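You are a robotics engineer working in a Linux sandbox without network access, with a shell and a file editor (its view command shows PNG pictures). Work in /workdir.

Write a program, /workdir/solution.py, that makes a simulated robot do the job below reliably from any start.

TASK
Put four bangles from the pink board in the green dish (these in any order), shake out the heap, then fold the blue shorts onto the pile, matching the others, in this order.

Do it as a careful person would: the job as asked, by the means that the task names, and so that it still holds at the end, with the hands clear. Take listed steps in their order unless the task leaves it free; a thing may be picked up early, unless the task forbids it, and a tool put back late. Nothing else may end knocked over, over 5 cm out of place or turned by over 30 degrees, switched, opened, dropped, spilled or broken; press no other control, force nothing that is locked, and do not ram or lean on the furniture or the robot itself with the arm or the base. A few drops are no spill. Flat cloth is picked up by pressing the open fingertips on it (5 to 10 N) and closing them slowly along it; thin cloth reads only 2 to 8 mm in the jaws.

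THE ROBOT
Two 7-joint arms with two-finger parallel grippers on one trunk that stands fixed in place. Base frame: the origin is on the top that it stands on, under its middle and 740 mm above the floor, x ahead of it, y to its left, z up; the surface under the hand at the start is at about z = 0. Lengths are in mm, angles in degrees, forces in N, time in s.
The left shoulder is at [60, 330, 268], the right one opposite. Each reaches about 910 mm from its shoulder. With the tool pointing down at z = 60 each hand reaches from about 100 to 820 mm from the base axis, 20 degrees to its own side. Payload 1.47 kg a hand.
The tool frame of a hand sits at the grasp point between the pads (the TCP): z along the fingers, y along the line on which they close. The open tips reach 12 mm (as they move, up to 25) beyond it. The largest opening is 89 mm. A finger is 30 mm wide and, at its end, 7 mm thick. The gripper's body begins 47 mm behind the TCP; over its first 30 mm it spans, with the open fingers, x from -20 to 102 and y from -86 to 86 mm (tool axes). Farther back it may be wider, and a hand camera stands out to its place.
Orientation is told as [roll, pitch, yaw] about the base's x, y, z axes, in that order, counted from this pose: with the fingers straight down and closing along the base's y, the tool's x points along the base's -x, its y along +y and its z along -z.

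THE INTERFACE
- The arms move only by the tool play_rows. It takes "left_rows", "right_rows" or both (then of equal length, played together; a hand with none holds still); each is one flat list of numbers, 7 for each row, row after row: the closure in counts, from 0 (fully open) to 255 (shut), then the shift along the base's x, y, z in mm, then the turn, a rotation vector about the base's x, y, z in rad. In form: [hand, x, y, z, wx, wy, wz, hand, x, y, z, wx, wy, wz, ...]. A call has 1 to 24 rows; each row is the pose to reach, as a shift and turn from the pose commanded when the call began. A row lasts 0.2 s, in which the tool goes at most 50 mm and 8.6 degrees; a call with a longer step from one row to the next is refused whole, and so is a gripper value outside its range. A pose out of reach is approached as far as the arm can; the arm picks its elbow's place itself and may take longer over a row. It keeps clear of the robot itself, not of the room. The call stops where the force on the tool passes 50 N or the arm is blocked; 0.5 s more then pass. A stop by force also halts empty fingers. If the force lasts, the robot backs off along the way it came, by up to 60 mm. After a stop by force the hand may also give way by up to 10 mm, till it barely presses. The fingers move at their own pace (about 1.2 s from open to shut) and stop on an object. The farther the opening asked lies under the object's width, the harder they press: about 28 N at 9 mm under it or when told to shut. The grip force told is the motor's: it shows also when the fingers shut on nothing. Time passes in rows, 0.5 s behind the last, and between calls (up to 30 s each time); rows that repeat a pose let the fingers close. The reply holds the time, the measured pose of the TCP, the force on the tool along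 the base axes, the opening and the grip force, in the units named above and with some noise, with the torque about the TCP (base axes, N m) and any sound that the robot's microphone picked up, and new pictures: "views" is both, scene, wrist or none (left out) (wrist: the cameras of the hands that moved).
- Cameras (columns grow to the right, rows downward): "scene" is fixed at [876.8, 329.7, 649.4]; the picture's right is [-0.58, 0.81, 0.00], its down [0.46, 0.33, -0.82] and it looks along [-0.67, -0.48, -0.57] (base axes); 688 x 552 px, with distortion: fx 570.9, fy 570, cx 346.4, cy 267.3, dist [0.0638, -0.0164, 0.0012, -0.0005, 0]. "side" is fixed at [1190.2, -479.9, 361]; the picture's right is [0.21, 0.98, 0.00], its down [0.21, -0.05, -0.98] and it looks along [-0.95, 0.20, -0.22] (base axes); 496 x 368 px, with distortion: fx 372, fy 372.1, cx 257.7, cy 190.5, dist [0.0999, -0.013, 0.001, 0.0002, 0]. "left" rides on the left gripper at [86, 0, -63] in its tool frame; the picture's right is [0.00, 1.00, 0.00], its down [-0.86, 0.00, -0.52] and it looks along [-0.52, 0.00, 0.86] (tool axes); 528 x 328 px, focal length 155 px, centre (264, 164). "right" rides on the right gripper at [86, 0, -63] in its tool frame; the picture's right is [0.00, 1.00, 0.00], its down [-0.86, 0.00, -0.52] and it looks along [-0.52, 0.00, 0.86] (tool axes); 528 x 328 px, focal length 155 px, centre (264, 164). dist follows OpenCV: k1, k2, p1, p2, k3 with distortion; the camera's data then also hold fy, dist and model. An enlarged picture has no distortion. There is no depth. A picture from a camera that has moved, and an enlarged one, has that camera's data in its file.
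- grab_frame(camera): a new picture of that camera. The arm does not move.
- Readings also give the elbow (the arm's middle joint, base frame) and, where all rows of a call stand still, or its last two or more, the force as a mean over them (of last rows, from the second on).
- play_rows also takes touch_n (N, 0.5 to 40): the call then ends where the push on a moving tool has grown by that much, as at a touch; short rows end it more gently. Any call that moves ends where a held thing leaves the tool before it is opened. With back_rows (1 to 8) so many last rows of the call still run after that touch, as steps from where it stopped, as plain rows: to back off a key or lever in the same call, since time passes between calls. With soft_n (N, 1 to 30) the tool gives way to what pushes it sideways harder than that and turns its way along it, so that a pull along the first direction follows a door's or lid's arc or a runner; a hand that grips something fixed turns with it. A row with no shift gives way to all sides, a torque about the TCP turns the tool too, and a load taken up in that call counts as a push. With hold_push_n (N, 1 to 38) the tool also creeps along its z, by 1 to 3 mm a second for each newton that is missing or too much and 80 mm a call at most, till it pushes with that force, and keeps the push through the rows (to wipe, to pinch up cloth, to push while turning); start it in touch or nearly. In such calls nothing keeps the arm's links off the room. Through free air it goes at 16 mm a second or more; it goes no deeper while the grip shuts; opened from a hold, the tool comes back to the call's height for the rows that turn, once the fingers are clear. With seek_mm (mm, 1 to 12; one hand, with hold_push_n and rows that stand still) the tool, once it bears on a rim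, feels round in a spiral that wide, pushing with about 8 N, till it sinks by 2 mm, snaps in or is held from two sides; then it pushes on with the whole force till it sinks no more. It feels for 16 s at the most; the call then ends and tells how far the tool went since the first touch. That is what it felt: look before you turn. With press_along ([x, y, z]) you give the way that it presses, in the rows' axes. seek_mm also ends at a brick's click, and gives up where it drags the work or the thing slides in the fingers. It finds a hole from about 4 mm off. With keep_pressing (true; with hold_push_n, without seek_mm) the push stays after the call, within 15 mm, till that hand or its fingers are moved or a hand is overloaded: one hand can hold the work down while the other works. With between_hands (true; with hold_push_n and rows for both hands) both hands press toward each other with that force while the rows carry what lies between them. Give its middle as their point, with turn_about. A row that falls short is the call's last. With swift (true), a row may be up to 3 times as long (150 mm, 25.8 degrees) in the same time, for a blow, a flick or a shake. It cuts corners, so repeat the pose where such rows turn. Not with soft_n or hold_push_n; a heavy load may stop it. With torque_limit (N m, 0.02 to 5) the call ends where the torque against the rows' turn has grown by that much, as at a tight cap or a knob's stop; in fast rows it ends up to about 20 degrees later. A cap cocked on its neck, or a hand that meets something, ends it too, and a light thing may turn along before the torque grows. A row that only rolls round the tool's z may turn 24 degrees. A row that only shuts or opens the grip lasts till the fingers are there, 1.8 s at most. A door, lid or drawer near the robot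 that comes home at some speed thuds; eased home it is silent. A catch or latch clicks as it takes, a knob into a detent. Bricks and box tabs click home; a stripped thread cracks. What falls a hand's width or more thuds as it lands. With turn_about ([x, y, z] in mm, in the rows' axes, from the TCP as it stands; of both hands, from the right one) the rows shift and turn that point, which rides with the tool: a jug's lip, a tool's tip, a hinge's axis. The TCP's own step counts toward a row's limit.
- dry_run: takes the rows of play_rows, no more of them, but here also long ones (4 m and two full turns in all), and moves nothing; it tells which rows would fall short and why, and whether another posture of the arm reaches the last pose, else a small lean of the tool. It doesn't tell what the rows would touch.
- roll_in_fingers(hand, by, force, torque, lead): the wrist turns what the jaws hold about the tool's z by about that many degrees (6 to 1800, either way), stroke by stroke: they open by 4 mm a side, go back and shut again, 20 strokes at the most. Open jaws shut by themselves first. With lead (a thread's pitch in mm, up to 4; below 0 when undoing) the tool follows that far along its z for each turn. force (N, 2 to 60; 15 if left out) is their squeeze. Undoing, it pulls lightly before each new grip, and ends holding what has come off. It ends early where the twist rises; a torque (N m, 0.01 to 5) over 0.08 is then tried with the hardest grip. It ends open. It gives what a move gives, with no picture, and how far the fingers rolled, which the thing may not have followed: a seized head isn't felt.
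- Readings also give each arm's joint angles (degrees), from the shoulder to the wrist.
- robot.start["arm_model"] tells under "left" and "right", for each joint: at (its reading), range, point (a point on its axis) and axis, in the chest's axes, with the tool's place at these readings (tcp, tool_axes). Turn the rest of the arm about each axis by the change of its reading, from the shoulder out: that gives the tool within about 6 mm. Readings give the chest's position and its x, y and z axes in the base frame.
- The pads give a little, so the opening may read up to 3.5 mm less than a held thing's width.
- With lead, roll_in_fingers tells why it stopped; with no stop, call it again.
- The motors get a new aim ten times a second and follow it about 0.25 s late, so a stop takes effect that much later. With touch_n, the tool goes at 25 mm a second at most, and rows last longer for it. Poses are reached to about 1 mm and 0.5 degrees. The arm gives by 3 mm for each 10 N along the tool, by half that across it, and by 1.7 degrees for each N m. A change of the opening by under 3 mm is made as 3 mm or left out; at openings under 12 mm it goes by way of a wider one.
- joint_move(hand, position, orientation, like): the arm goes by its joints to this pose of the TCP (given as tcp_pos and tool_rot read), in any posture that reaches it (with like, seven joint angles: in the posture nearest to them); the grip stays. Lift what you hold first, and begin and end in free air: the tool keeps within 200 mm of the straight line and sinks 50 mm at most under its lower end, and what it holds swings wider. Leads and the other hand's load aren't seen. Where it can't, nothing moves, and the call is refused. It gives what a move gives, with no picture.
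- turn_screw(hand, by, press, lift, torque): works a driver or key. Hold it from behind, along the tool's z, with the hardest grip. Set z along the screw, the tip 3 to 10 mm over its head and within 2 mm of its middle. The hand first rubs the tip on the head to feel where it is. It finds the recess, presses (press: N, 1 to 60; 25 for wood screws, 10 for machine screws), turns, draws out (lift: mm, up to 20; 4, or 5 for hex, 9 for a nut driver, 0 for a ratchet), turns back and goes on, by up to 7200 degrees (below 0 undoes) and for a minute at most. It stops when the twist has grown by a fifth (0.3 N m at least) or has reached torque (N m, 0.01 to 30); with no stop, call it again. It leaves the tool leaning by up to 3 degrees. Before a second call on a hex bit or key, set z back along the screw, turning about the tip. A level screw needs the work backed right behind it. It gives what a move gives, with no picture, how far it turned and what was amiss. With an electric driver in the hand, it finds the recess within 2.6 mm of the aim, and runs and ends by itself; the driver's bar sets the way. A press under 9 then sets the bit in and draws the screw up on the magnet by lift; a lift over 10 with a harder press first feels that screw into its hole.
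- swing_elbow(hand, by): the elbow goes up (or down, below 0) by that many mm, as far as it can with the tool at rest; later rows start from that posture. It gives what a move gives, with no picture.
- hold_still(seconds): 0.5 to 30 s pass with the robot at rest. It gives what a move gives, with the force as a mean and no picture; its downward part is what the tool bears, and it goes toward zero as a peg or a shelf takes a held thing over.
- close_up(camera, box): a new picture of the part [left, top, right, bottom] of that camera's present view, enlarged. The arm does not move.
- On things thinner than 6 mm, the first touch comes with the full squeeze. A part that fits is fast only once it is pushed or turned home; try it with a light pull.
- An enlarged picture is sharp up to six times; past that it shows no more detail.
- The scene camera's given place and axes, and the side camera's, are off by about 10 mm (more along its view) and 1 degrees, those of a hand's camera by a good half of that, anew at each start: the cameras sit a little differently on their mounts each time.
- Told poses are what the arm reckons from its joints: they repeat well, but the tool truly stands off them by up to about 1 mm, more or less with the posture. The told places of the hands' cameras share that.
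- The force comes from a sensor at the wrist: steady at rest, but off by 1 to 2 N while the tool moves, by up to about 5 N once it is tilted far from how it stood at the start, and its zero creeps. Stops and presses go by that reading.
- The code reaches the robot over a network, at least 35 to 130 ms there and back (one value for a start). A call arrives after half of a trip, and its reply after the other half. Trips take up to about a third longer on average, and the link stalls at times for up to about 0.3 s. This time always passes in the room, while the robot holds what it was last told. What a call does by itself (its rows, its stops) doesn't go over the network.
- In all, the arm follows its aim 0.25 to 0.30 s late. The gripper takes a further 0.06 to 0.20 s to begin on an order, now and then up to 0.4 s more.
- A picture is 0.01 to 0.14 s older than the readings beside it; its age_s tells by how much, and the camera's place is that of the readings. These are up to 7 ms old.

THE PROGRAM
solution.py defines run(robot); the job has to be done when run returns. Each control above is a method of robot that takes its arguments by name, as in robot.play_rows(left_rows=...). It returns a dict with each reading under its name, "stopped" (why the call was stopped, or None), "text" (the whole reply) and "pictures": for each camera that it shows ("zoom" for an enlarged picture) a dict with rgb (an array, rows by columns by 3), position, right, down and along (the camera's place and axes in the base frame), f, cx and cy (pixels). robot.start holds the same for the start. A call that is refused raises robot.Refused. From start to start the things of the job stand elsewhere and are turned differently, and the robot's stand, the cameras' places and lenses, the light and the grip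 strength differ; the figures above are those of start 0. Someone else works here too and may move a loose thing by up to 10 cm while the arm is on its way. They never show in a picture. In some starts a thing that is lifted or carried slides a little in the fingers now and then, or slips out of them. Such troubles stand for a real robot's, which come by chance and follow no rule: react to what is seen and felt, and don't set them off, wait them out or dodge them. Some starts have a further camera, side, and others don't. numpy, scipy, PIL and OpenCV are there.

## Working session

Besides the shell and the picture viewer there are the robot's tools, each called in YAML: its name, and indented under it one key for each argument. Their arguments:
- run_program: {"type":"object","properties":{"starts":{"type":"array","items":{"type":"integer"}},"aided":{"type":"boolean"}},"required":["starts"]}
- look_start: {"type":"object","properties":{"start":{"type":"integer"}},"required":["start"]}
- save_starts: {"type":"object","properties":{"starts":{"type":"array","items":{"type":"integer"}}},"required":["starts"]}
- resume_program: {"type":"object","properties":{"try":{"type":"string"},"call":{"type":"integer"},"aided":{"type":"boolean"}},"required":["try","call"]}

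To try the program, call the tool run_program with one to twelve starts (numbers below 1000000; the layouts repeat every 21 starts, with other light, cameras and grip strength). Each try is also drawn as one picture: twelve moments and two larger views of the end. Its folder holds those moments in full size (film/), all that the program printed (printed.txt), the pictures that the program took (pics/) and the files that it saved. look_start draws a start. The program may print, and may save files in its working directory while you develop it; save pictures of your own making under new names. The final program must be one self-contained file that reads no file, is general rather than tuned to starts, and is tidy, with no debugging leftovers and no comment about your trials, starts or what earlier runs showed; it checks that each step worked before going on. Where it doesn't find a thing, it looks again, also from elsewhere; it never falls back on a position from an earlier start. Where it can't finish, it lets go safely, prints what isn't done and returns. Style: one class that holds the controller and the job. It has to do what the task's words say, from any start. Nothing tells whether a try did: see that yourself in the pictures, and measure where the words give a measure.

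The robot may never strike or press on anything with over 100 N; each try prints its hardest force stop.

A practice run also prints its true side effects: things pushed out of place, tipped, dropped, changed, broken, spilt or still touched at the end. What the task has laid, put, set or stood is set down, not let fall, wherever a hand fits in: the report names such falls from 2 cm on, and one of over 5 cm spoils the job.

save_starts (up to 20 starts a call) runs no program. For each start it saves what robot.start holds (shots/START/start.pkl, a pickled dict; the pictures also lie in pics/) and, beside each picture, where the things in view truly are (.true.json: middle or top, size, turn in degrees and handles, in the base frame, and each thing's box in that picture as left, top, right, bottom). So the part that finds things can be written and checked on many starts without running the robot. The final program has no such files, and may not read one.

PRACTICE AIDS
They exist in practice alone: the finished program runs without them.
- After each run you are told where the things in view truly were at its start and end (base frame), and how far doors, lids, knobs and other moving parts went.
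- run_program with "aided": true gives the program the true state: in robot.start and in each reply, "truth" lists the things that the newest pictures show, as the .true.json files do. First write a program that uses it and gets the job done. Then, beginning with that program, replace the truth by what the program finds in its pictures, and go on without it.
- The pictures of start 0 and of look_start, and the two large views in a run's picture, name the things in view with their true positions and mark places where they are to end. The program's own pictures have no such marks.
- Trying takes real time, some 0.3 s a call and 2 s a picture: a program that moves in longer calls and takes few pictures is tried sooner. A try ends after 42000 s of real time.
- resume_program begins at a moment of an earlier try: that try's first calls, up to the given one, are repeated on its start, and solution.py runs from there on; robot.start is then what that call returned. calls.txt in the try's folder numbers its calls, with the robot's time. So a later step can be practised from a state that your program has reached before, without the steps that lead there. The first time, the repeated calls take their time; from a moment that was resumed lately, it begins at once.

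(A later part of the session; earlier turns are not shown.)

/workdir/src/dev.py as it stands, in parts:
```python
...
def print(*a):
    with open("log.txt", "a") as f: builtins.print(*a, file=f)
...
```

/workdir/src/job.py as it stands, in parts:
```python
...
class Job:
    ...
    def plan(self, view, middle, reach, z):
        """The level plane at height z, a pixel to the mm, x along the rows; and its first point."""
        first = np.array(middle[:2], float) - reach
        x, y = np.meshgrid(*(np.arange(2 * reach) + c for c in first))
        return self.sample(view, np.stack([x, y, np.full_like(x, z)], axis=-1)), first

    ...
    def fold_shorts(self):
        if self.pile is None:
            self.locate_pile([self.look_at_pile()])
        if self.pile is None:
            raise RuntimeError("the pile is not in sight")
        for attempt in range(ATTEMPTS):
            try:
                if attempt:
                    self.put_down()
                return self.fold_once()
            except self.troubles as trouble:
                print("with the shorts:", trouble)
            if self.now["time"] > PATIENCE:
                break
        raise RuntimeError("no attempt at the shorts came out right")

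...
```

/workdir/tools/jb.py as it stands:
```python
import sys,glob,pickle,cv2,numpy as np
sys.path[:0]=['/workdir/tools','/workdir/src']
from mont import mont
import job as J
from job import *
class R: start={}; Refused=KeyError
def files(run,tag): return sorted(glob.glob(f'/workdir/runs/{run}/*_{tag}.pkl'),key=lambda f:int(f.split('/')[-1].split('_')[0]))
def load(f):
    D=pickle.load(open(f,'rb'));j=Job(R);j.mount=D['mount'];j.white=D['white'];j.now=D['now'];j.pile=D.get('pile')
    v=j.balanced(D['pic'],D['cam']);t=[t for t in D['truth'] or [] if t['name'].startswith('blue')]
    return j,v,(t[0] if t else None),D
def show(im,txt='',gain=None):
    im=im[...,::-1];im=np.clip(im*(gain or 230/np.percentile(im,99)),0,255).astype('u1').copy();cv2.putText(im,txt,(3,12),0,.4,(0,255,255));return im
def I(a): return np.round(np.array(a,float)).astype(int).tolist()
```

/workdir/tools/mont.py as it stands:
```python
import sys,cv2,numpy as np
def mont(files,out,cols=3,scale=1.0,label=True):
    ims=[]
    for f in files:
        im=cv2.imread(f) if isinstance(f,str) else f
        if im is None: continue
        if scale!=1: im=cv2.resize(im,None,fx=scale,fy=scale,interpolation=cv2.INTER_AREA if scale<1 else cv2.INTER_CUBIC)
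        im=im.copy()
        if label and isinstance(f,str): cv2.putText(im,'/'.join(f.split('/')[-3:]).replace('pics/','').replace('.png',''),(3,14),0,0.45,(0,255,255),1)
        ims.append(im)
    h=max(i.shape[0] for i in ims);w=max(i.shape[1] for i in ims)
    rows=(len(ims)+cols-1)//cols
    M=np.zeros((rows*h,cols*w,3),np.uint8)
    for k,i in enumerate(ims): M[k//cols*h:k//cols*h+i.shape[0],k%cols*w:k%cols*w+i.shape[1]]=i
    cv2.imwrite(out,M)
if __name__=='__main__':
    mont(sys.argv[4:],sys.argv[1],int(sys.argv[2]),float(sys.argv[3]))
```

run_program:
  starts: [0,3,5,7,9,12,1,2,4,6,8,10]
  aided: true

```text
start 0: the program ran to its end; ended at 924 s after 598 calls; force stops 0; side effects: none; picture: runs/063_start0/film.png
truly, at the start (base frame, mm): bangle middle [531.0, -172.0, 14.0], turned 71.0 degrees; keep dish top [488.0, 99.0, 10.0], turned 86.0 degrees; bangle middle [431.0, -35.0, 15.0], turned -94.0 degrees; bangle middle [530.0, -62.0, 15.0], turned 27.0 degrees; bangle middle [430.0, -318.0, 9.0], turned 39.0 degrees; blue denim shorts middle [187.0, -687.0, 33.0], its own corners (two of the hem, then the upper outer ends) [[115.0, -749.0, 1.0], [232.0, -732.0, 1.0], [238.0, -666.0, 3.0], [64.0, -624.0, 6.0]], the middle of its top edge [225.0, -589.0, 1.0], 24% lying open; folded cream shorts middle [245.0, 32.0, 34.0], turned 88.0 degrees; pink board middle [330.0, 19.0, 3.0], turned 86.0 degrees; folded black shorts middle [253.0, 29.0, 15.0], turned 85.0 degrees; green dish middle [488.0, 99.0, 19.0], turned 86.0 degrees
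truly, at the end (base frame, mm): bangle middle [521.0, 131.0, 19.0], turned -134.0 degrees; keep dish top [488.0, 99.0, 10.0], turned 86.0 degrees; bangle middle [458.0, 134.0, 19.0], turned 31.0 degrees; bangle middle [517.0, 69.0, 19.0], turned 72.0 degrees; bangle middle [455.0, 72.0, 19.0], turned 39.0 degrees; blue denim shorts middle [344.0, -484.0, 21.0], its own corners (two of the hem, then the upper outer ends) [[559.0, -349.0, 19.0], [77.0, -722.0, 5.0], [441.0, -606.0, 2.0], [341.0, -336.0, 9.0]], the middle of its top edge [340.0, -447.0, 2.0], 44% lying open; yellow small plug middle [341.0, 345.0, 6.0], turned 90.0 degrees; yellow wide plug middle [340.0, 405.0, 6.0], turned 90.0 degrees; yellow lead middle [459.0, 375.0, 2.0]
truly, parts that move: pink mailer front wall turns from 90 (shut) to 0 (open) degrees: 0 at the start, 0 to 0 on the way, 0 at the end; pink mailer left front ear turns from 90 (shut) to 0 (open) degrees: -0 at the start, -0 to -0 on the way, -0 at the end; pink mailer right front ear turns from 90 (shut) to 0 (open) degrees: -0 at the start, -0 to -0 on the way, -0 at the end; pink mailer left inner wall turns from 90 (shut) to 0 (open) degrees: 0 at the start, 0 to 0 on the way, 0 at the end; pink mailer left wall top turns from 90 (shut) to 0 (open) degrees: 0 at the start, 0 to 0 on the way, 0 at the end; pink mailer left outer wall turns from 90 (shut) to 0 (open) degrees: 0 at the start, 0 to 0 on the way, 0 at the end; pink mailer right outer wall turns from 90 (shut) to 0 (open) degrees: 0 at the start, 0 to 0 on the way, 0 at the end; pink mailer right inner wall turns from 90 (shut) to 0 (open) degrees: 0 at the start, 0 to 0 on the way, 0 at the end

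start 3: the program ran to its end; ended at 892 s after 536 calls; force stops 0; side effects: none; picture: runs/063_start3/film.png
truly, at the start (base frame, mm): bangle middle [527.0, -122.0, 15.0], turned 119.0 degrees; keep dish top [482.0, 121.0, 10.0], turned 87.0 degrees; bangle middle [543.0, -23.0, 15.0], turned 15.0 degrees; bangle middle [427.0, -14.0, 15.0], turned -93.0 degrees; bangle middle [426.0, -96.0, 15.0], turned -93.0 degrees; blue denim shorts middle [143.0, -727.0, 33.0], its own corners (two of the hem, then the upper outer ends) [[99.0, -812.0, 2.0], [201.0, -752.0, 1.0], [182.0, -689.0, 3.0], [5.0, -715.0, 6.0]], the middle of its top edge [142.0, -622.0, 1.0], 24% lying open; green dish middle [482.0, 121.0, 19.0], turned 87.0 degrees; pink board middle [326.0, 40.0, 3.0], turned 87.0 degrees; folded cream shorts middle [241.0, 52.0, 34.0], turned 88.0 degrees; folded black shorts middle [249.0, 50.0, 15.0], turned 85.0 degrees
truly, at the end (base frame, mm): bangle middle [516.0, 151.0, 19.0], turned 162.0 degrees; keep dish top [483.0, 121.0, 10.0], turned 87.0 degrees; bangle middle [453.0, 155.0, 19.0], turned 18.0 degrees; bangle middle [512.0, 89.0, 19.0], turned -54.0 degrees; bangle middle [450.0, 92.0, 19.0], turned 117.0 degrees; blue denim shorts middle [363.0, -330.0, 9.0], its own corners (two of the hem, then the upper outer ends) [[290.0, -462.0, 27.0], [621.0, -430.0, -61.0], [433.0, -141.0, 2.0], [235.0, -163.0, 29.0]], the middle of its top edge [243.0, -115.0, 21.0], 68% lying open; yellow small plug middle [341.0, 395.0, 6.0], turned 90.0 degrees; yellow wide plug middle [340.0, 455.0, 6.0], turned 90.0 degrees; yellow lead middle [459.0, 425.0, 2.0]; white small plug middle [339.0, 509.0, 6.0], turned 90.0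 degrees; white wide plug middle [340.0, 569.0, 6.0], turned 90.0 degrees; green dish middle [483.0, 121.0, 19.0], turned 87.0 degrees

start 5: the program ran to its end; ended at 1009 s after 582 calls; force stops 0; side effects: none; picture: runs/063_start5/film.png
truly, at the start (base frame, mm): bangle middle [516.0, 38.0, 15.0], turned -89.0 degrees; keep dish top [477.0, 178.0, 10.0], turned 91.0 degrees; bangle middle [522.0, -45.0, 15.0], turned -89.0 degrees; bangle middle [401.0, -269.0, 9.0], turned 169.0 degrees; bangle middle [430.0, 39.0, 15.0], turned -89.0 degrees; blue denim shorts middle [173.0, -789.0, 27.0], its own corners (two of the hem, then the upper outer ends) [[86.0, -826.0, -1.0], [205.0, -830.0, -14.0], [229.0, -781.0, 3.0], [72.0, -692.0, 6.0]], the middle of its top edge [237.0, -703.0, 1.0], 23% lying open; folded cream shorts middle [240.0, 92.0, 34.0], turned 92.0 degrees; pink board middle [326.0, 86.0, 3.0], turned 91.0 degrees; folded black shorts middle [249.0, 95.0, 15.0], turned 89.0 degrees; green dish middle [477.0, 178.0, 19.0], turned 91.0 degrees
truly, at the end (base frame, mm): bangle middle [508.0, 210.0, 19.0], turned -90.0 degrees; keep dish top [477.0, 178.0, 10.0], turned 91.0 degrees; bangle middle [445.0, 209.0, 19.0], turned -84.0 degrees; bangle middle [509.0, 148.0, 19.0], turned -89.0 degrees; bangle middle [445.0, 146.0, 19.0], turned 169.0 degrees; blue denim shorts middle [371.0, -547.0, 18.0], its own corners (two of the hem, then the upper outer ends) [[626.0, -408.0, -24.0], [56.0, -729.0, 3.0], [339.0, -602.0, 10.0], [491.0, -390.0, 13.0]], the middle of its top edge [381.0, -450.0, 9.0], 48% lying open; yellow small plug middle [341.0, 395.0, 6.0], turned 90.0 degrees; yellow wide plug middle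 [340.0, 455.0, 6.0], turned 90.0 degrees; yellow lead middle [459.0, 425.0, 2.0]; white small plug middle [339.0, 509.0, 6.0], turned 90.0 degrees; green dish middle [477.0, 178.0, 19.0], turned 91.0 degrees; folded cream shorts middle [240.0, 92.0, 34.0], turned 92.0 degrees; pink board middle [326.0, 86.0, 3.0], turned 91.0 degrees
truly, parts that move: pink mailer front wall turns from 90 (shut) to 0 (open) degrees: 0 at the start, 0 to 0 on the way, 0 at the end; pink mailer right front ear turns from 90 (shut) to 0 (open) degrees: -0 at the start, -0 to -0 on the way, -0 at the end; pink mailer left front ear turns from 90 (shut) to 0 (open) degrees: -0 at the start, -0 to -0 on the way, -0 at the end; pink mailer right outer wall turns from 90 (shut) to 0 (open) degrees: 0 at the start, 0 to 0 on the way, 0 at the end; pink mailer left inner wall turns from 90 (shut) to 0 (open) degrees: 0 at the start, 0 to 0 on the way, 0 at the end; pink mailer left wall top turns from 90 (shut) to 0 (open) degrees: 0 at the start, 0 to 0 on the way, 0 at the end; pink mailer left outer wall turns from 90 (shut) to 0 (open) degrees: 0 at the start, 0 to 0 on the way, 0 at the end; pink mailer right wall top turns from 90 (shut) to 0 (open) degrees: 0 at the start, 0 to 0 on the way, 0 at the end

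start 7: the program ran to its end; ended at 882 s after 563 calls; force stops 0; side effects: none; picture: runs/063_start7/film.png
truly, at the start (base frame, mm): bangle middle [428.0, -74.0, 15.0], turned -92.0 degrees; keep dish top [480.0, 144.0, 10.0], turned 88.0 degrees; bangle middle [536.0, -79.0, 15.0], turned 91.0 degrees; bangle middle [427.0, 8.0, 15.0], turned -92.0 degrees; bangle middle [526.0, 16.0, 15.0], turned -70.0 degrees; blue denim shorts middle [166.0, -776.0, 30.0], its own corners (two of the hem, then the upper outer ends) [[79.0, -813.0, 2.0], [196.0, -830.0, -5.0], [221.0, -770.0, 3.0], [67.0, -679.0, 6.0]], the middle of its top edge [232.0, -693.0, 1.0], 24% lying open; green dish middle [480.0, 144.0, 19.0], turned 88.0 degrees; pink board middle [325.0, 60.0, 3.0], turned 88.0 degrees; folded cream shorts middle [240.0, 70.0, 34.0], turned 89.0 degrees; folded black shorts middle [249.0, 70.0, 15.0], turned 87.0 degrees
truly, at the end (base frame, mm): bangle middle [515.0, 173.0, 19.0], turned -71.0 degrees; keep dish top [480.0, 144.0, 10.0], turned 88.0 degrees; bangle middle [452.0, 176.0, 19.0], turned -106.0 degrees; bangle middle [512.0, 110.0, 19.0], turned -48.0 degrees; bangle middle [450.0, 113.0, 19.0], turned 88.0 degrees; blue denim shorts middle [410.0, -577.0, 32.0], its own corners (two of the hem, then the upper outer ends) [[383.0, -648.0, 10.0], [443.0, -621.0, 13.0], [406.0, -496.0, 26.0], [453.0, -508.0, 66.0]], the middle of its top edge [362.0, -536.0, 79.0], 19% lying open; yellow small plug middle [341.0, 395.0, 6.0], turned 90.0 degrees; yellow wide plug middle [340.0, 455.0, 6.0], turned 90.0 degrees; label feeder middle [253.0, -530.0, -232.0], turned 90.0 degrees; yellow lead middle [459.0, 425.0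, 2.0]; white small plug middle [339.0, 509.0, 6.0], turned 90.0 degrees; green dish middle [480.0, 144.0, 19.0], turned 88.0 degrees; white wide plug middle [340.0, 569.0, 6.0], turned 90.0 degrees; folded cream shorts middle [240.0, 70.0, 34.0], turned 89.0 degrees
truly, parts that move: pink mailer front wall turns from 90 (shut) to 0 (open) degrees: 0 at the start, 0 to 0 on the way, 0 at the end; pink mailer left front ear turns from 90 (shut) to 0 (open) degrees: -0 at the start, -0 to -0 on the way, -0 at the end; pink mailer right front ear turns from 90 (shut) to 0 (open) degrees: -0 at the start, -0 to -0 on the way, -0 at the end

start 9: the program ran to its end; ended at 951 s after 577 calls; force stops 0; side effects: none; picture: runs/063_start9/film.png
truly, at the start (base frame, mm): bangle middle [518.0, -243.0, 9.0], turned 116.0 degrees; keep dish top [462.0, 159.0, 10.0], turned 94.0 degrees; bangle middle [425.0, 18.0, 15.0], turned -86.0 degrees; bangle middle [550.0, -99.0, 13.0], turned -110.0 degrees; bangle middle [511.0, 22.0, 15.0], turned -86.0 degrees; blue denim shorts middle [197.0, -739.0, 33.0], its own corners (two of the hem, then the upper outer ends) [[130.0, -808.0, 2.0], [245.0, -780.0, 1.0], [246.0, -714.0, 3.0], [69.0, -688.0, 6.0]], the middle of its top edge [226.0, -639.0, 1.0], 24% lying open; folded cream shorts middle [232.0, 58.0, 34.0], turned 96.0 degrees; folded black shorts middle [240.0, 63.0, 15.0], turned 93.0 degrees; pink board middle [318.0, 58.0, 3.0], turned 94.0 degrees; green dish middle [462.0, 159.0, 19.0], turned 94.0 degrees
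truly, at the end (base frame, mm): bangle middle [491.0, 195.0, 19.0], turned -85.0 degrees; keep dish top [463.0, 159.0, 10.0], turned 94.0 degrees; bangle middle [429.0, 189.0, 19.0], turned -85.0 degrees; bangle middle [497.0, 132.0, 19.0], turned -105.0 degrees; bangle middle [435.0, 128.0, 19.0], turned 116.0 degrees; blue denim shorts middle [275.0, -571.0, 19.0], its own corners (two of the hem, then the upper outer ends) [[342.0, -483.0, 10.0], [162.0, -697.0, 29.0], [295.0, -624.0, 2.0], [434.0, -359.0, 15.0]], the middle of its top edge [435.0, -546.0, 21.0], 37% lying open; yellow small plug middle [341.0, 395.0, 6.0], turned 90.0 degrees; yellow wide plug middle [340.0, 455.0, 6.0], turned 90.0 degrees; yellow lead middle [459.0, 425.0, 2.0]; white small plug middle [339.0, 509.0, 6.0], turned 90.0 degrees; green dish middle [463.0, 159.0, 19.0], turned 94.0 degrees; white wide plug middle [340.0, 569.0, 6.0], turned 90.0 degrees
truly, parts that move: pink mailer front wall turns from 90 (shut) to 0 (open) degrees: 0 at the start, 0 to 0 on the way, 0 at the end; pink mailer right front ear turns from 90 (shut) to 0 (open) degrees: -0 at the start, -0 to -0 on the way, -0 at the end; pink mailer left front ear turns from 90 (shut) to 0 (open) degrees: -0 at the start, -0 to -0 on the way, -0 at the end; pink mailer left inner wall turns from 90 (shut) to 0 (open) degrees: 0 at the start, 0 to 0 on the way, 0 at the end; pink mailer left outer wall turns from 90 (shut) to 0 (open) degrees: 0 at the start, 0 to 0 on the way, 0 at the end; pink mailer right outer wall turns from 90 (shut) to 0 (open) degrees: 0 at the start, 0 to 0 on the way, 0 at the end; pink mailer right inner wall turns from 90 (shut) to 0 (open) degrees: 0 at the start, 0 to 0 on the way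, 0 at the end

start 12: the program ran to its end; ended at 980 s after 599 calls; force stops 0; side effects: none; picture: runs/063_start12/film.png
truly, at the start (base frame, mm): bangle middle [531.0, -229.0, 15.0], turned 29.0 degrees; keep dish top [495.0, 10.0, 10.0], turned 88.0 degrees; bangle middle [419.0, -339.0, 9.0], turned -60.0 degrees; bangle middle [582.0, -120.0, 15.0], turned -165.0 degrees; bangle middle [442.0, -126.0, 15.0], turned -92.0 degrees; blue denim shorts middle [220.0, -822.0, 33.0], its own corners (two of the hem, then the upper outer ends) [[132.0, -859.0, 1.0], [249.0, -879.0, 1.0], [275.0, -817.0, 3.0], [122.0, -725.0, 6.0]], the middle of its top edge [287.0, -741.0, 1.0], 24% lying open; folded cream shorts middle [254.0, -65.0, 34.0], turned 90.0 degrees; folded black shorts middle [264.0, -65.0, 15.0], turned 87.0 degrees; pink board middle [340.0, -75.0, 3.0], turned 88.0 degrees; green dish middle [495.0, 10.0, 19.0], turned 88.0 degrees
truly, at the end (base frame, mm): bangle middle [527.0, 39.0, 19.0], turned -158.0 degrees; keep dish top [495.0, 10.0, 10.0], turned 88.0 degrees; bangle middle [464.0, 41.0, 19.0], turned 34.0 degrees; bangle middle [525.0, -23.0, 19.0], turned -61.0 degrees; bangle middle [462.0, -20.0, 19.0], turned -98.0 degrees; blue denim shorts middle [343.0, -500.0, 15.0], its own corners (two of the hem, then the upper outer ends) [[24.0, -728.0, 14.0], [449.0, -436.0, 2.0], [398.0, -312.0, 2.0], [460.0, -541.0, 25.0]], the middle of its top edge [443.0, -370.0, 46.0], 40% lying open; yellow wide plug middle [340.0, 355.0, 6.0], turned 90.0 degrees; yellow small plug middle [341.0, 295.0, 6.0], turned 90.0 degrees; white small plug middle [339.0, 409.0, 6.0], turned 90.0 degrees; yellow lead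 middle [459.0, 325.0, 2.0]; white wide plug middle [340.0, 469.0, 6.0], turned 90.0 degrees; white lead middle [460.0, 439.0, 2.0]

start 1: the program ran to its end; ended at 1040 s after 611 calls; force stops 0; side effects: none; picture: runs/063_start1/film.png
truly, at the start (base frame, mm): bangle middle [553.0, -103.0, 13.0], turned 87.0 degrees; keep dish top [471.0, 159.0, 10.0], turned 89.0 degrees; bangle middle [424.0, -61.0, 15.0], turned -91.0 degrees; bangle middle [507.0, 18.0, 15.0], turned -91.0 degrees; bangle middle [421.0, 22.0, 15.0], turned -91.0 degrees; blue denim shorts middle [241.0, -706.0, 33.0], its own corners (two of the hem, then the upper outer ends) [[173.0, -774.0, 1.0], [288.0, -748.0, 1.0], [290.0, -682.0, 3.0], [114.0, -652.0, 6.0]], the middle of its top edge [272.0, -606.0, 1.0], 24% lying open; folded cream shorts middle [232.0, 80.0, 34.0], turned 90.0 degrees; folded black shorts middle [242.0, 81.0, 15.0], turned 88.0 degrees; pink board middle [318.0, 71.0, 3.0], turned 89.0 degrees; green dish middle [471.0, 159.0, 19.0], turned 89.0 degrees
truly, at the end (base frame, mm): bangle middle [553.0, -103.0, 13.0], turned 87.0 degrees; keep dish top [471.0, 159.0, 10.0], turned 89.0 degrees; bangle middle [424.0, -61.0, 15.0], turned -91.0 degrees; bangle middle [507.0, 18.0, 15.0], turned -91.0 degrees; bangle middle [421.0, 22.0, 15.0], turned -91.0 degrees; blue denim shorts middle [373.0, -321.0, 9.0], its own corners (two of the hem, then the upper outer ends) [[624.0, -377.0, -78.0], [267.0, -609.0, 9.0], [260.0, -180.0, 26.0], [427.0, -133.0, 12.0]], the middle of its top edge [434.0, -146.0, 19.0], 70% lying open; folded cream shorts middle [232.0, 80.0, 34.0], turned 90.0 degrees; pink board middle [318.0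, 71.0, 3.0], turned 89.0 degrees; green dish middle [471.0, 159.0, 19.0], turned 89.0 degrees; folded black shorts middle [242.0, 81.0, 15.0], turned 88.0 degrees; yellow small plug middle [341.0, 395.0, 6.0], turned 90.0 degrees; yellow lead middle [459.0, 425.0, 2.0]; yellow wide plug middle [340.0, 455.0, 6.0], turned 90.0 degrees
truly, parts that move: pink mailer left inner wall turns from 90 (shut) to 0 (open) degrees: 0 at the start, 0 to 0 on the way, 0 at the end; pink mailer left front ear turns from 90 (shut) to 0 (open) degrees: -0 at the start, -0 to -0 on the way, -0 at the end; pink mailer left wall top turns from 90 (shut) to 0 (open) degrees: 0 at the start, 0 to 0 on the way, 0 at the end; pink mailer left outer wall turns from 90 (shut) to 0 (open) degrees: 0 at the start, 0 to 0 on the way, 0 at the end; pink mailer front wall turns from 90 (shut) to 0 (open) degrees: 0 at the start, 0 to 0 on the way, 0 at the end

start 2: the program ran to its end; ended at 911 s after 566 calls; force stops 0; side effects: hub chart tipped; hub chart was pushed out of place; picture: runs/063_start2/film.png
truly, at the start (base frame, mm): bangle middle [571.0, -136.0, 15.0], turned -28.0 degrees; keep dish top [486.0, -1.0, 10.0], turned 91.0 degrees; bangle middle [531.0, -223.0, 15.0], turned -89.0 degrees; bangle middle [472.0, -364.0, 9.0], turned -30.0 degrees; bangle middle [439.0, -139.0, 15.0], turned -89.0 degrees; blue denim shorts middle [248.0, -807.0, 33.0], its own corners (two of the hem, then the upper outer ends) [[186.0, -879.0, 1.0], [300.0, -845.0, 1.0], [296.0, -778.0, 3.0], [117.0, -763.0, 6.0]], the middle of its top edge [272.0, -704.0, 1.0], 24% lying open; green dish middle [486.0, -1.0, 19.0], turned 91.0 degrees; pink board middle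 [335.0, -92.0, 3.0], turned 91.0 degrees; folded cream shorts middle [249.0, -86.0, 34.0], turned 92.0 degrees; folded black shorts middle [259.0, -83.0, 15.0], turned 89.0 degrees
truly, at the end (base frame, mm): bangle middle [555.0, -134.0, 15.0], turned -24.0 degrees; keep dish top [486.0, -1.0, 10.0], turned 91.0 degrees; bangle middle [531.0, -223.0, 15.0], turned -89.0 degrees; bangle middle [452.0, -363.0, 9.0], turned -42.0 degrees; bangle middle [439.0, -139.0, 15.0], turned -89.0 degrees; blue denim shorts middle [413.0, -320.0, 11.0], its own corners (two of the hem, then the upper outer ends) [[208.0, -588.0, 4.0], [616.0, -476.0, -132.0], [546.0, -73.0, 36.0], [204.0, -136.0, 55.0]], the middle of its top edge [379.0, -97.0, 45.0], 78% lying open; yellow small plug middle [341.0, 295.0, 6.0], turned 90.0 degrees; green dish middle [486.0, -1.0, 19.0], turned 91.0 degrees; folded cream shorts middle [249.0, -86.0, 34.0], turned 92.0 degrees; pink board middle [335.0, -93.0, 3.0], turned 91.0 degrees; yellow wide plug middle [340.0, 355.0, 6.0], turned 90.0 degrees; yellow lead middle [459.0, 325.0, 2.0]; folded black shorts middle [258.0, -83.0, 15.0], turned 89.0 degrees; white small plug middle [339.0, 409.0, 6.0], turned 90.0 degrees; white lead middle [460.0, 439.0, 2.0]; white wide plug middle [340.0, 469.0, 6.0], turned 90.0 degrees
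truly, parts that move: pink mailer front wall turns from 90 (shut) to 0 (open) degrees: 0 at the start, 0 to 0 on the way, 0 at the end; pink mailer left front ear turns from 90 (shut) to 0 (open) degrees: -0 at the start, -0 to -0 on the way, -0 at the end; pink mailer right front ear turns from 90 (shut) to 0 (open) degrees: -0 at the start, -0 to -0 on the way, -0 at the end

start 4: the program ran to its end; ended at 991 s after 633 calls; force stops 0; side effects: denim shorts is still touched; picture: runs/063_start4/film.png
truly, at the start (base frame, mm): bangle middle [429.0, -249.0, 9.0], turned 140.0 degrees; keep dish top [464.0, 177.0, 10.0], turned 94.0 degrees; bangle middle [521.0, -43.0, 15.0], turned -86.0 degrees; bangle middle [425.0, 36.0, 15.0], turned -86.0 degrees; bangle middle [547.0, 45.0, 15.0], turned -112.0 degrees; blue denim shorts middle [115.0, -661.0, 33.0], its own corners (two of the hem, then the upper outer ends) [[43.0, -723.0, 1.0], [160.0, -706.0, 1.0], [166.0, -640.0, 3.0], [-8.0, -598.0, 6.0]], the middle of its top edge [153.0, -563.0, 1.0], 24% lying open; folded cream shorts middle [232.0, 79.0, 34.0], turned 95.0 degrees; folded black shorts middle [241.0, 85.0, 15.0], turned 92.0 degrees; pink board middle [318.0, 77.0, 3.0], turned 94.0 degrees; green dish middle [464.0, 177.0, 19.0], turned 94.0 degrees
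truly, at the end (base frame, mm): bangle middle [431.0, -245.0, 9.0], turned 139.0 degrees; keep dish top [464.0, 177.0, 10.0], turned 94.0 degrees; bangle middle [521.0, -43.0, 15.0], turned -86.0 degrees; bangle middle [425.0, 36.0, 15.0], turned -86.0 degrees; bangle middle [547.0, 45.0, 15.0], turned -112.0 degrees; blue denim shorts middle [440.0, -426.0, 312.0], its own corners (two of the hem, then the upper outer ends) [[417.0, -215.0, 58.0], [519.0, -568.0, 99.0], [407.0, -563.0, 513.0], [417.0, -253.0, 534.0]], the middle of its top edge [431.0, -441.0, 533.0], 12% lying open
truly, parts that move: pink mailer left inner wall turns from 90 (shut) to 0 (open) degrees: 0 at the start, 0 to 0 on the way, 0 at the end; pink mailer left front ear turns from 90 (shut) to 0 (open) degrees: -0 at the start, -0 to -0 on the way, -0 at the end; pink mailer left wall top turns from 90 (shut) to 0 (open) degrees: 0 at the start, 0 to 0 on the way, 0 at the end; pink mailer left outer wall turns from 90 (shut) to 0 (open) degrees: 0 at the start, 0 to 0 on the way, 0 at the end

start 6: the program ran to its end; ended at 903 s after 524 calls; force stops 0; side effects: none; picture: runs/063_start6/film.png
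truly, at the start (base frame, mm): bangle middle [564.0, 55.0, 15.0], turned 175.0 degrees; keep dish top [479.0, 171.0, 10.0], turned 93.0 degrees; bangle middle [533.0, -49.0, 15.0], turned -87.0 degrees; bangle middle [414.0, -273.0, 9.0], turned -2.0 degrees; bangle middle [438.0, 31.0, 15.0], turned -87.0 degrees; blue denim shorts middle [98.0, -720.0, 33.0], its own corners (two of the hem, then the upper outer ends) [[54.0, -805.0, 1.0], [156.0, -746.0, 1.0], [138.0, -682.0, 3.0], [-40.0, -708.0, 6.0]], the middle of its top edge [97.0, -615.0, 1.0], 24% lying open; pink board middle [331.0, 74.0, 3.0], turned 93.0 degrees; green dish middle [479.0, 171.0, 19.0], turned 93.0 degrees; folded cream shorts middle [245.0, 77.0, 34.0], turned 94.0 degrees; folded black shorts middle [254.0, 83.0, 15.0], turned 91.0 degrees
truly, at the end (base frame, mm): bangle middle [564.0, 55.0, 15.0], turned 175.0 degrees; keep dish top [479.0, 171.0, 10.0], turned 93.0 degrees; bangle middle [533.0, -49.0, 15.0], turned -87.0 degrees; bangle middle [402.0, -266.0, 9.0], turned -5.0 degrees; bangle middle [438.0, 31.0, 15.0], turned -87.0 degrees; blue denim shorts middle [365.0, -357.0, 11.0], its own corners (two of the hem, then the upper outer ends) [[366.0, -266.0, 16.0], [630.0, -273.0, -45.0], [549.0, -484.0, 35.0], [273.0, -520.0, 1.0]], the middle of its top edge [379.0, -538.0, 13.0], 56% lying open; folded cream shorts middle [245.0, 77.0, 34.0], turned 94.0 degrees; pink board middle [331.0, 74.0, 3.0], turned 93.0 degrees; folded black shorts middle [254.0, 83.0, 15.0], turned 91.0 degrees; green dish middle [479.0, 171.0, 19.0], turned 93.0 degrees; yellow small plug middle [341.0, 395.0, 6.0], turned 90.0 degrees; yellow lead middle [459.0, 425.0, 2.0]; yellow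 wide plug middle [340.0, 455.0, 6.0], turned 90.0 degrees
truly, parts that move: pink mailer left wall top turns from 90 (shut) to 0 (open) degrees: 0 at the start, 0 to 0 on the way, 0 at the end; pink mailer left outer wall turns from 90 (shut) to 0 (open) degrees: 0 at the start, 0 to 0 on the way, 0 at the end; pink mailer left inner wall turns from 90 (shut) to 0 (open) degrees: 0 at the start, 0 to 0 on the way, 0 at the end; pink mailer left front ear turns from 90 (shut) to 0 (open) degrees: -0 at the start, -0 to -0 on the way, -0 at the end; pink mailer front wall turns from 90 (shut) to 0 (open) degrees: 0 at the start, 0 to 0 on the way, 0 at the end

start 8: the program ran to its end; ended at 1034 s after 587 calls; force stops 0; side effects: denim shorts is still touched; picture: runs/063_start8/film.png
truly, at the start (base frame, mm): bangle middle [426.0, -56.0, 15.0], turned -84.0 degrees; keep dish top [459.0, 86.0, 10.0], turned 96.0 degrees; bangle middle [517.0, -38.0, 15.0], turned -74.0 degrees; bangle middle [544.0, -143.0, 15.0], turned 36.0 degrees; bangle middle [395.0, -342.0, 9.0], turned -135.0 degrees; blue denim shorts middle [107.0, -794.0, 33.0], its own corners (two of the hem, then the upper outer ends) [[29.0, -850.0, 1.0], [147.0, -843.0, 1.0], [159.0, -777.0, 3.0], [-11.0, -721.0, 6.0]], the middle of its top edge [153.0, -700.0, 1.0], 24% lying open; folded cream shorts middle [232.0, -22.0, 34.0], turned 98.0 degrees; folded black shorts middle [240.0, -19.0, 15.0], turned 95.0 degrees; pink board middle [318.0, -20.0, 3.0], turned 96.0 degrees; green dish middle [459.0, 86.0, 19.0], turned 96.0 degrees
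truly, at the end (base frame, mm): bangle middle [426.0, -56.0, 15.0], turned -84.0 degrees; keep dish top [459.0, 86.0, 10.0], turned 96.0 degrees; bangle middle [517.0, -38.0, 15.0], turned -74.0 degrees; bangle middle [544.0, -143.0, 15.0], turned 36.0 degrees; bangle middle [366.0, -328.0, 9.0], turned -143.0 degrees; blue denim shorts middle [439.0, -406.0, 215.0], its own corners (two of the hem, then the upper outer ends) [[514.0, -483.0, 2.0], [423.0, -436.0, 593.0], [516.0, -335.0, 185.0], [347.0, -422.0, 2.0]], the middle of its top edge [418.0, -356.0, 106.0], 13% lying open; pink board middle [318.0, -20.0, 3.0], turned 96.0 degrees; folded cream shorts middle [232.0, -22.0, 34.0], turned 98.0 degrees; folded black shorts middle [240.0, -19.0, 15.0], turned 95.0 degrees; green dish middle [459.0, 86.0, 19.0], turned 96.0 degrees

start 10: the program ran to its end; ended at 993 s after 553 calls; force stops 0; side effects: none; picture: runs/063_start10/film.png
truly, at the start (base frame, mm): bangle middle [412.0, -311.0, 9.0], turned -72.0 degrees; keep dish top [497.0, 123.0, 10.0], turned 89.0 degrees; bangle middle [447.0, -14.0, 15.0], turned -91.0 degrees; bangle middle [537.0, -101.0, 15.0], turned -91.0 degrees; bangle middle [546.0, -4.0, 15.0], turned 18.0 degrees; blue denim shorts middle [196.0, -817.0, 30.0], its own corners (two of the hem, then the upper outer ends) [[136.0, -885.0, -12.0], [248.0, -853.0, 1.0], [243.0, -786.0, 3.0], [64.0, -775.0, 6.0]], the middle of its top edge [218.0, -713.0, 1.0], 24% lying open; folded cream shorts middle [258.0, 44.0, 34.0], turned 90.0 degrees; folded black shorts middle [268.0, 45.0, 15.0], turned 88.0 degrees; pink board middle [344.0, 35.0, 3.0], turned 89.0 degrees; green dish middle [497.0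, 123.0, 19.0], turned 89.0 degrees
truly, at the end (base frame, mm):
```

```bash
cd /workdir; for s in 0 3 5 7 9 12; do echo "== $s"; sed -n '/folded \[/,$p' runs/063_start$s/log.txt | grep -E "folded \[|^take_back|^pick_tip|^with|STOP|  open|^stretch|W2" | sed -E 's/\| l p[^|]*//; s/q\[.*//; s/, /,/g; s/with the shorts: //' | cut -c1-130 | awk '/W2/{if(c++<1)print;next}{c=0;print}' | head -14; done
```

```text
== 0
  folded [4,1,-6,-9] pile [375,-130,38] -2.5
the fold does not match the pile
  opening #229 t=370 
  opening #231 t=374 | r p[193,15,380] f[0,0,0] g88.8/0 
take_back #251 t=399 | r p[147,66,75] f[0,0,5] g8.5/28 
  STOP stopped in row 10 (right hand): the held thing left the tool; the commanded pose is now the measured one
stopped in row 10 (right hand): the held thing left the tool; the commanded pose is now the measured one
  opening #256 t=415 
  opening #258 t=416 | r p[420,-420,630] f[0,0,0] g0.0/0 
  W2 False true [[-46,31,-544],[45,-70,-474],[16,60,-104],[20,52,-231]]
the waistband's other end was not caught
  opening #309 t=487 
  opening #316 t=504 | r p[50,-721,51] f[1,0,0] g3.7/28 
  W2 False true [[-59,34,-563],[49,-89,-483],[43,61,-79],[-43,58,-233]]
== 3
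  folded [1,-4,-4,0] pile [372,-110,38] -2.4
the fold does not match the pile
  opening #213 t=358 
  opening #215 t=361 | r p[190,35,380] f[0,0,0] g88.9/0 
take_back #235 t=388 | r p[142,76,80] f[0,0,7] g9.9/23 
  W2 False true [[-37,63,-469],[19,59,-437],[-8,-1,-16],[-15,-10,-16]]
the waistband's other end was not caught
  opening #271 t=445 
  opening #278 t=463 | r p[50,-720,50] f[1,0,0] g6.4/14 
  opening #308 t=503 | r p[472,-487,28] f[0,0,7] g3.5/6 
  opening #311 t=512 | r p[473,-488,28] f[-1,0,7] g3.3/6 
  opening #314 t=521 | r p[474,-489,28] f[-1,0,8] g3.3/7 
  opening #317 t=530 | r p[475,-490,28] f[0,0,6] g3.3/6 
  opening #320 t=538 | r p[476,-490,28] f[-1,1,7] g2.9/8 
== 5
  folded [-2,-2,-4,4] pile [381,-61,38] 2.0
the fold does not match the pile
  opening #215 t=360 
  opening #217 t=363 | r p[188,76,380] f[1,0,0] g88.9/0 
take_back #237 t=396 | r p[128,99,77] f[1,0,6] g8.2/15 
  W2 False true [[26,-19,-628],[58,108,-448],[-2,-2,-27],[12,-34,-346]]
the waistband's other end was not caught
  opening #273 t=453 
  opening #280 t=471 | r p[50,-720,50] f[3,1,1] g5.1/28 
pick_tip #300 t=495 | r p[492,-438,30] f[1,-1,7] g3.1/28 
  W2 False true [[26,-5,-16],[-84,-37,-628],[-8,-128,-628],[12,-38,-474]]
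the waistband's other end was not caught
  opening #334 t=549 
  opening #341 t=566 | r p[50,-720,50] f[2,0,0] g2.7/28 
== 7
  folded [4,-6,-3,3] pile [374,-90,38] -1.0
the fold does not match the pile
  opening #234 t=379 
  opening #236 t=382 | r p[189,53,380] f[0,0,0] g88.8/0 
  opening #256 t=414 | r p[133,109,76] f[1,0,7] g7.6/13 
take_back #259 t=419 | r p[134,110,76] f[1,-2,6] g6.4/28 
  W2 False true [[-27,54,-445],[13,49,-438],[-11,-6,-13],[-8,3,-33]]
the waistband's other end was not caught
  opening #295 t=479 
  opening #302 t=497 | r p[50,-719,50] f[1,0,0] g6.0/28 
pick_tip #321 t=522 | r p[394,-533,29] f[1,0,8] g10.4/22 
  STOP stopped in row 6 (right hand): the held thing left the tool; the commanded pose is now the measured one
stopped in row 6 (right hand): the held thing left the tool; the commanded pose is now the measured one
  opening #324 t=529 
== 9
  folded [7,-7,-4,-7] pile [384,-85,38] 5.9
the fold does not match the pile
  opening #212 t=332 
  opening #214 t=334 | r p[182,42,380] f[0,0,-1] g88.9/0 
take_back #234 t=361 | r p[125,71,77] f[0,-3,8] g9.7/29 
  W2 False true [[-26,-21,-629],[65,94,-427],[-15,-2,-7],[-6,-45,-362]]
stretch_and_shake #272 t=427 | r p[420,-601,531] f[0,3,-1] g5.5/28 
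  opening #274 t=435 | r p[188,-489,43] f[1,2,3] g5.5/28 
  open None
the shorts do not lie open
  opening #282 t=446 
  opening #284 t=449 | r p[322,-340,422] f[0,0,0] g88.9/0 
  opening #313 t=491 | r p[495,-96,34] f[-1,2,8] g7.9/11 
  opening #316 t=500 | r p[495,-94,34] f[-2,1,6] g6.4/6 
== 12
  folded [-5,-1,-5,-15] pile [389,-219,38] -1.1
the fold does not match the pile
  opening #222 t=346 
  opening #224 t=349 | r p[204,-77,380] f[0,0,0] g88.5/0 
take_back #245 t=376 | r p[155,-33,78] f[0,-1,7] g9.9/22 
  W2 [373,-302,305] true [[106,-42,-628],[31,49,-432],[-10,-2,-18],[-39,108,-326]]
  opening #270 t=419 
  W2 [315,-428,298] true [[104,81,-628],[-20,30,-442],[-4,-13,-16],[-98,-8,-330]]
stretch_and_shake #297 t=460 | r p[421,-588,530] f[-1,5,0] g7.2/14 
  opening #299 t=467 | r p[186,-488,43] f[1,4,0] g7.2/13 
  open None
the shorts do not lie open
  opening #307 t=477 
  opening #309 t=480 | r p[322,-341,419] f[0,1,0] g88.9/0 
```

```bash
cd /workdir; cat > tmp/g4.py <<'E'
import sys,re,numpy as np
for s in sys.argv[2:]:
    out=[];W=None
    for l in open(f'runs/{sys.argv[1]}_start{s}/log.txt'):
        if l.startswith('pick_up'): W=None;out.append('t'+re.search(r't=(\d+)',l)[1])
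        if l.startswith(('pick_tip','take_back')): out.append(l[:l.index(' ')].split('_')[1]+'(g%s)'%re.findall(r'g([\d.]+)/',l)[-1])
        m=re.match(r'  W2 (.*) true (\[\[.*)',l)
        if m and W is None:
            W=np.array(eval(m[2]));d=np.linalg.norm(W,axis=1);out.append('%s%d'%(['H1','H2','W2','W1'][d.argmin()]+':',d.min()))
        if l.startswith('with'): out.append('['+l[17:45].strip()+']\n   ')
        if l.startswith(('DROPPED','RECOVERED')): out.append(l.split()[0]+'\n   ')
    print(s,*out)
E
python3 tmp/g4.py 063 1 2 4 6 8 10 | cut -c1-110
```

```text
1 DROPPED
    tip(g8.9) t98 H2:239 [stopped in row 13 (right han]
    tip(g2.2) t194 H2:195 [the shorts do not lie open]
    tip(g7.8) t302 W1:237 [the waistband's other end wa]
    [stopped in row 8 (right hand]
    tip(g7.8) t422 W2:231 [the waistband's other end wa]
    tip(g2.2) t546 H1:53 [the waistband's other end wa]
    tip(g5.5) t644 H2:63 [the waistband's other end wa]
    tip(g3.0) t753 W1:114 [the shorts do not lie open]
    tip(g4.8) t945 H2:165 [the shorts do not lie open]
   
2 DROPPED
    tip(g10.8) t92 H1:235 [the shorts do not lie open]
    t188 [stopped in row 4 (left hand)]
    tip(g2.9) t251 H1:83 [the waistband's other end wa]
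    tip(g3.2) t395 H2:62 [the waistband's other end wa]
    tip(g6.5) t501 W1:88 [the waistband's other end wa]
    t598 W1:34 RECOVERED
    DROPPED
    t727 W2:25 [the waistband's other end wa]
    tip(g10.1) t830 H1:135 [the shorts do not lie open]
   
4 DROPPED
    tip(g9.4) t93 W1:107 [the waistband's other end wa]
    tip(g3.1) t202 H1:24 [the waistband's other end wa]
    t291 H1:29 [the waistband's other end wa]
    tip(g3.5) t415 W2:165 [the waistband's other end wa]
    t521 W2:33 [the waistband's other end wa]
    tip(g6.3) t615 H1:69 [the waistband's other end wa]
    t706 W2:46 RECOVERED
    DROPPED
    tip(g6.6) t834 W2:194 [the hands do not hold the wa]
    t923 W2:23 [the hands do not hold the wa]
   
6 DROPPED
    tip(g2.3) t110 H1:174 [the waistband's other end wa]
    tip(g4.3) t212 W1:115 [the shorts do not lie open]
    tip(g4.9) t412 H2:94 [the waistband's other end wa]
    tip(g7.2) t526 H1:137 [the hands do not hold the wa]
    tip(g6.8) t635 H2:171 [the shorts do not lie open]
    tip(g8.8) t806 W1:138 [the shorts do not lie open]
   
8 DROPPED
    tip(g3.6) t96 W2:115 [the shorts do not lie open]
    tip(g7.2) t261 H2:81 [the waistband's other end wa]
    tip(g4.4) t382 W1:147 [the waistband's other end wa]
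    tip(g4.4) t520 W2:155 [the hands do not hold the wa]
    tip(g3.6) t731 H1:73 [stopped in row 7 (right hand]
    tip(g4.8) t818 W2:136 [the waistband's other end wa]
    tip(g4.8) t986 H2:41 [the waistband's other end wa]
   
10 DROPPED
    tip(g4.8) t100 H2:134 [the shorts do not lie open]
    t195 W1:20 RECOVERED
    DROPPED
    t424 W1:21 RECOVERED
    DROPPED
    tip(g5.6) t648 H1:650 RECOVERED
    DROPPED
    tip(g6.0) t841 H1:650 [the waistband's other end wa]
    tip(g5.6) t993 [stopped in row 9 (right hand]
   
```

```bash
cd /workdir; grep -B7 -A6 "stopped in row 4 (left" runs/063_start2/log.txt | cut -c1-260 | head -24; grep -h "STOP" runs/063_*/log.txt | sed 's/row [0-9]*//' | cut -c1-110 | sort | uniq -c; cat > tmp/g5.py <<'E'
import sys;sys.path[:0]=['/workdir/tools']
from jb import *
out=[]
for s in sys.argv[2:]:
    fs=sorted(glob.glob(f'runs/{sys.argv[1]}_start{s}/*.pkl'),key=lambda f:int(f.split('/')[-1].split('_')[0]))
    tag=lambda f:f.split('/')[-1].split('_',1)[1][:-4]
    k=next(i for i in range(len(fs)-1) if tag(fs[i])=='fold_once' and tag(fs[i+1])=='pick_up')
    rest=fs[k+1:];h=[f for f in rest if tag(f)=='take_free_corner']
    for f in (h[1],h[4],h[7]):
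        j,v,t,D=load(f);out.append(cv2.resize(show(v['rgb'],s+' '+f.split('/')[-1][:3])[:,100:428],(300,300)))
    op=[f for f in rest if tag(f)=='fold_once']
    for f in op[1:4:2]:
        j,v,t,D=load(f);im,_=j.plan(v,(400,-340),340,8);out.append(cv2.resize(show(im,s+' t%d'%D['now']['time']),(300,300),interpolation=cv2.INTER_AREA))
    while len(out)%5: out.append(np.zeros((300,300,3),'u1'))
mont(out,'tmp/a.png',5)
E
python3 tmp/g5.py 063 5 9 12
```

```text
  corners [(2.04, [95, 76], 139), (1.07, [-185, 261], -14)]
  joint_move right [-3, -49, 0, 124, 1, 90, -4] -> [9, -6, -26, 136, -3, 49, -154] None
  corners [(1.49, [97, 77], 140), (-0.59, [95, 69], -145)]
  shut #126 t=184 | r p[455, -452, 29] f[-1, -1, 6] g8.5/17 q[7, 13, -23, 140, 10, 28, -164]
pick_corner #126 t=184 | l p[330, 330, 380] f[0, 0, 0] g88.7/0 q[64, -54, -33, 124, -27, 104, -84] | r p[455, -452, 29] f[-1, -1, 6] g8.5/17 q[7, 13, -23, 140, 10, 28, -164]
lift #128 t=188 | l p[330, 330, 380] f[0, 0, 0] g88.7/0 q[64, -54, -33, 124, -27, 104, -84] | r p[411, -349, 621] f[0, 0, -3] g7.9/16 q[13, -23, -9, 79, -6, 99, -138]
pick_up #128 t=188 | l p[330, 330, 380] f[0, 0, 0] g88.7/0 q[64, -54, -33, 124, -27, 104, -84] | r p[411, -349, 621] f[0, 0, -3] g7.9/16 q[13, -23, -9, 79, -6, 99, -138]
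  STOP stopped in row 4 (left hand): the arm was blocked (forearm on something outside); the commanded pose is now the measured
take_free_corner #136 t=205 | l p[394, -172, 221] f[1, -1, 0] g88.7/0 q[149, -113, -90, 132, 19, -9, -128] | r p[420, -420, 631] f[0, 0, -3] g6.8/14 q[-28, -17, 5, 72, 11, 101, 57]
with the shorts: stopped in row 4 (left hand): the arm was blocked (forearm on something outside); the commanded pose is now the measured one
  opening #136 t=205 | l p[394, -172, 221] f[1, -1, 0] g88.7/0 q[149, -113, -90, 132, 19, -9, -128]
  joint_move left [149, -112, -90, 132, 19, -8, -128] -> [2, -39, -1, 126, -1, 93, -119] None
  opening #143 t=222 | r p[49, -720, 50] f[1, 0, 0] g6.8/13 q[-49, 6, -42, 145, 9, 30, -19]
put_down #145 t=224 | l p[330, 330, 380] f[0, 0, 0] g88.7/0 q[2, -39, -1, 126, -1, 93, -119] | r p[50, -719, 201] f[0, 0, 0] g50.0/0 q[-49, -18, -40, 136, -13, 59, -1]
  joint_move right [-49, -18, -40, 136, -13, 59, -1] -> [-73, -30, -6, 114, 10, 92, -78] None
  corners [(-0.43, [153, 160], -14), (-0.61, [-14, -8], -61)]
      2   STOP stopped in  (left hand): the arm was blocked (forearm on something outside); the commanded pose is now 
      1   STOP stopped in  (left hand): the held thing left the tool; the commanded pose is now the measured one
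      6   STOP stopped in  (right hand): the held thing left the tool; the commanded pose is now the measured one
```

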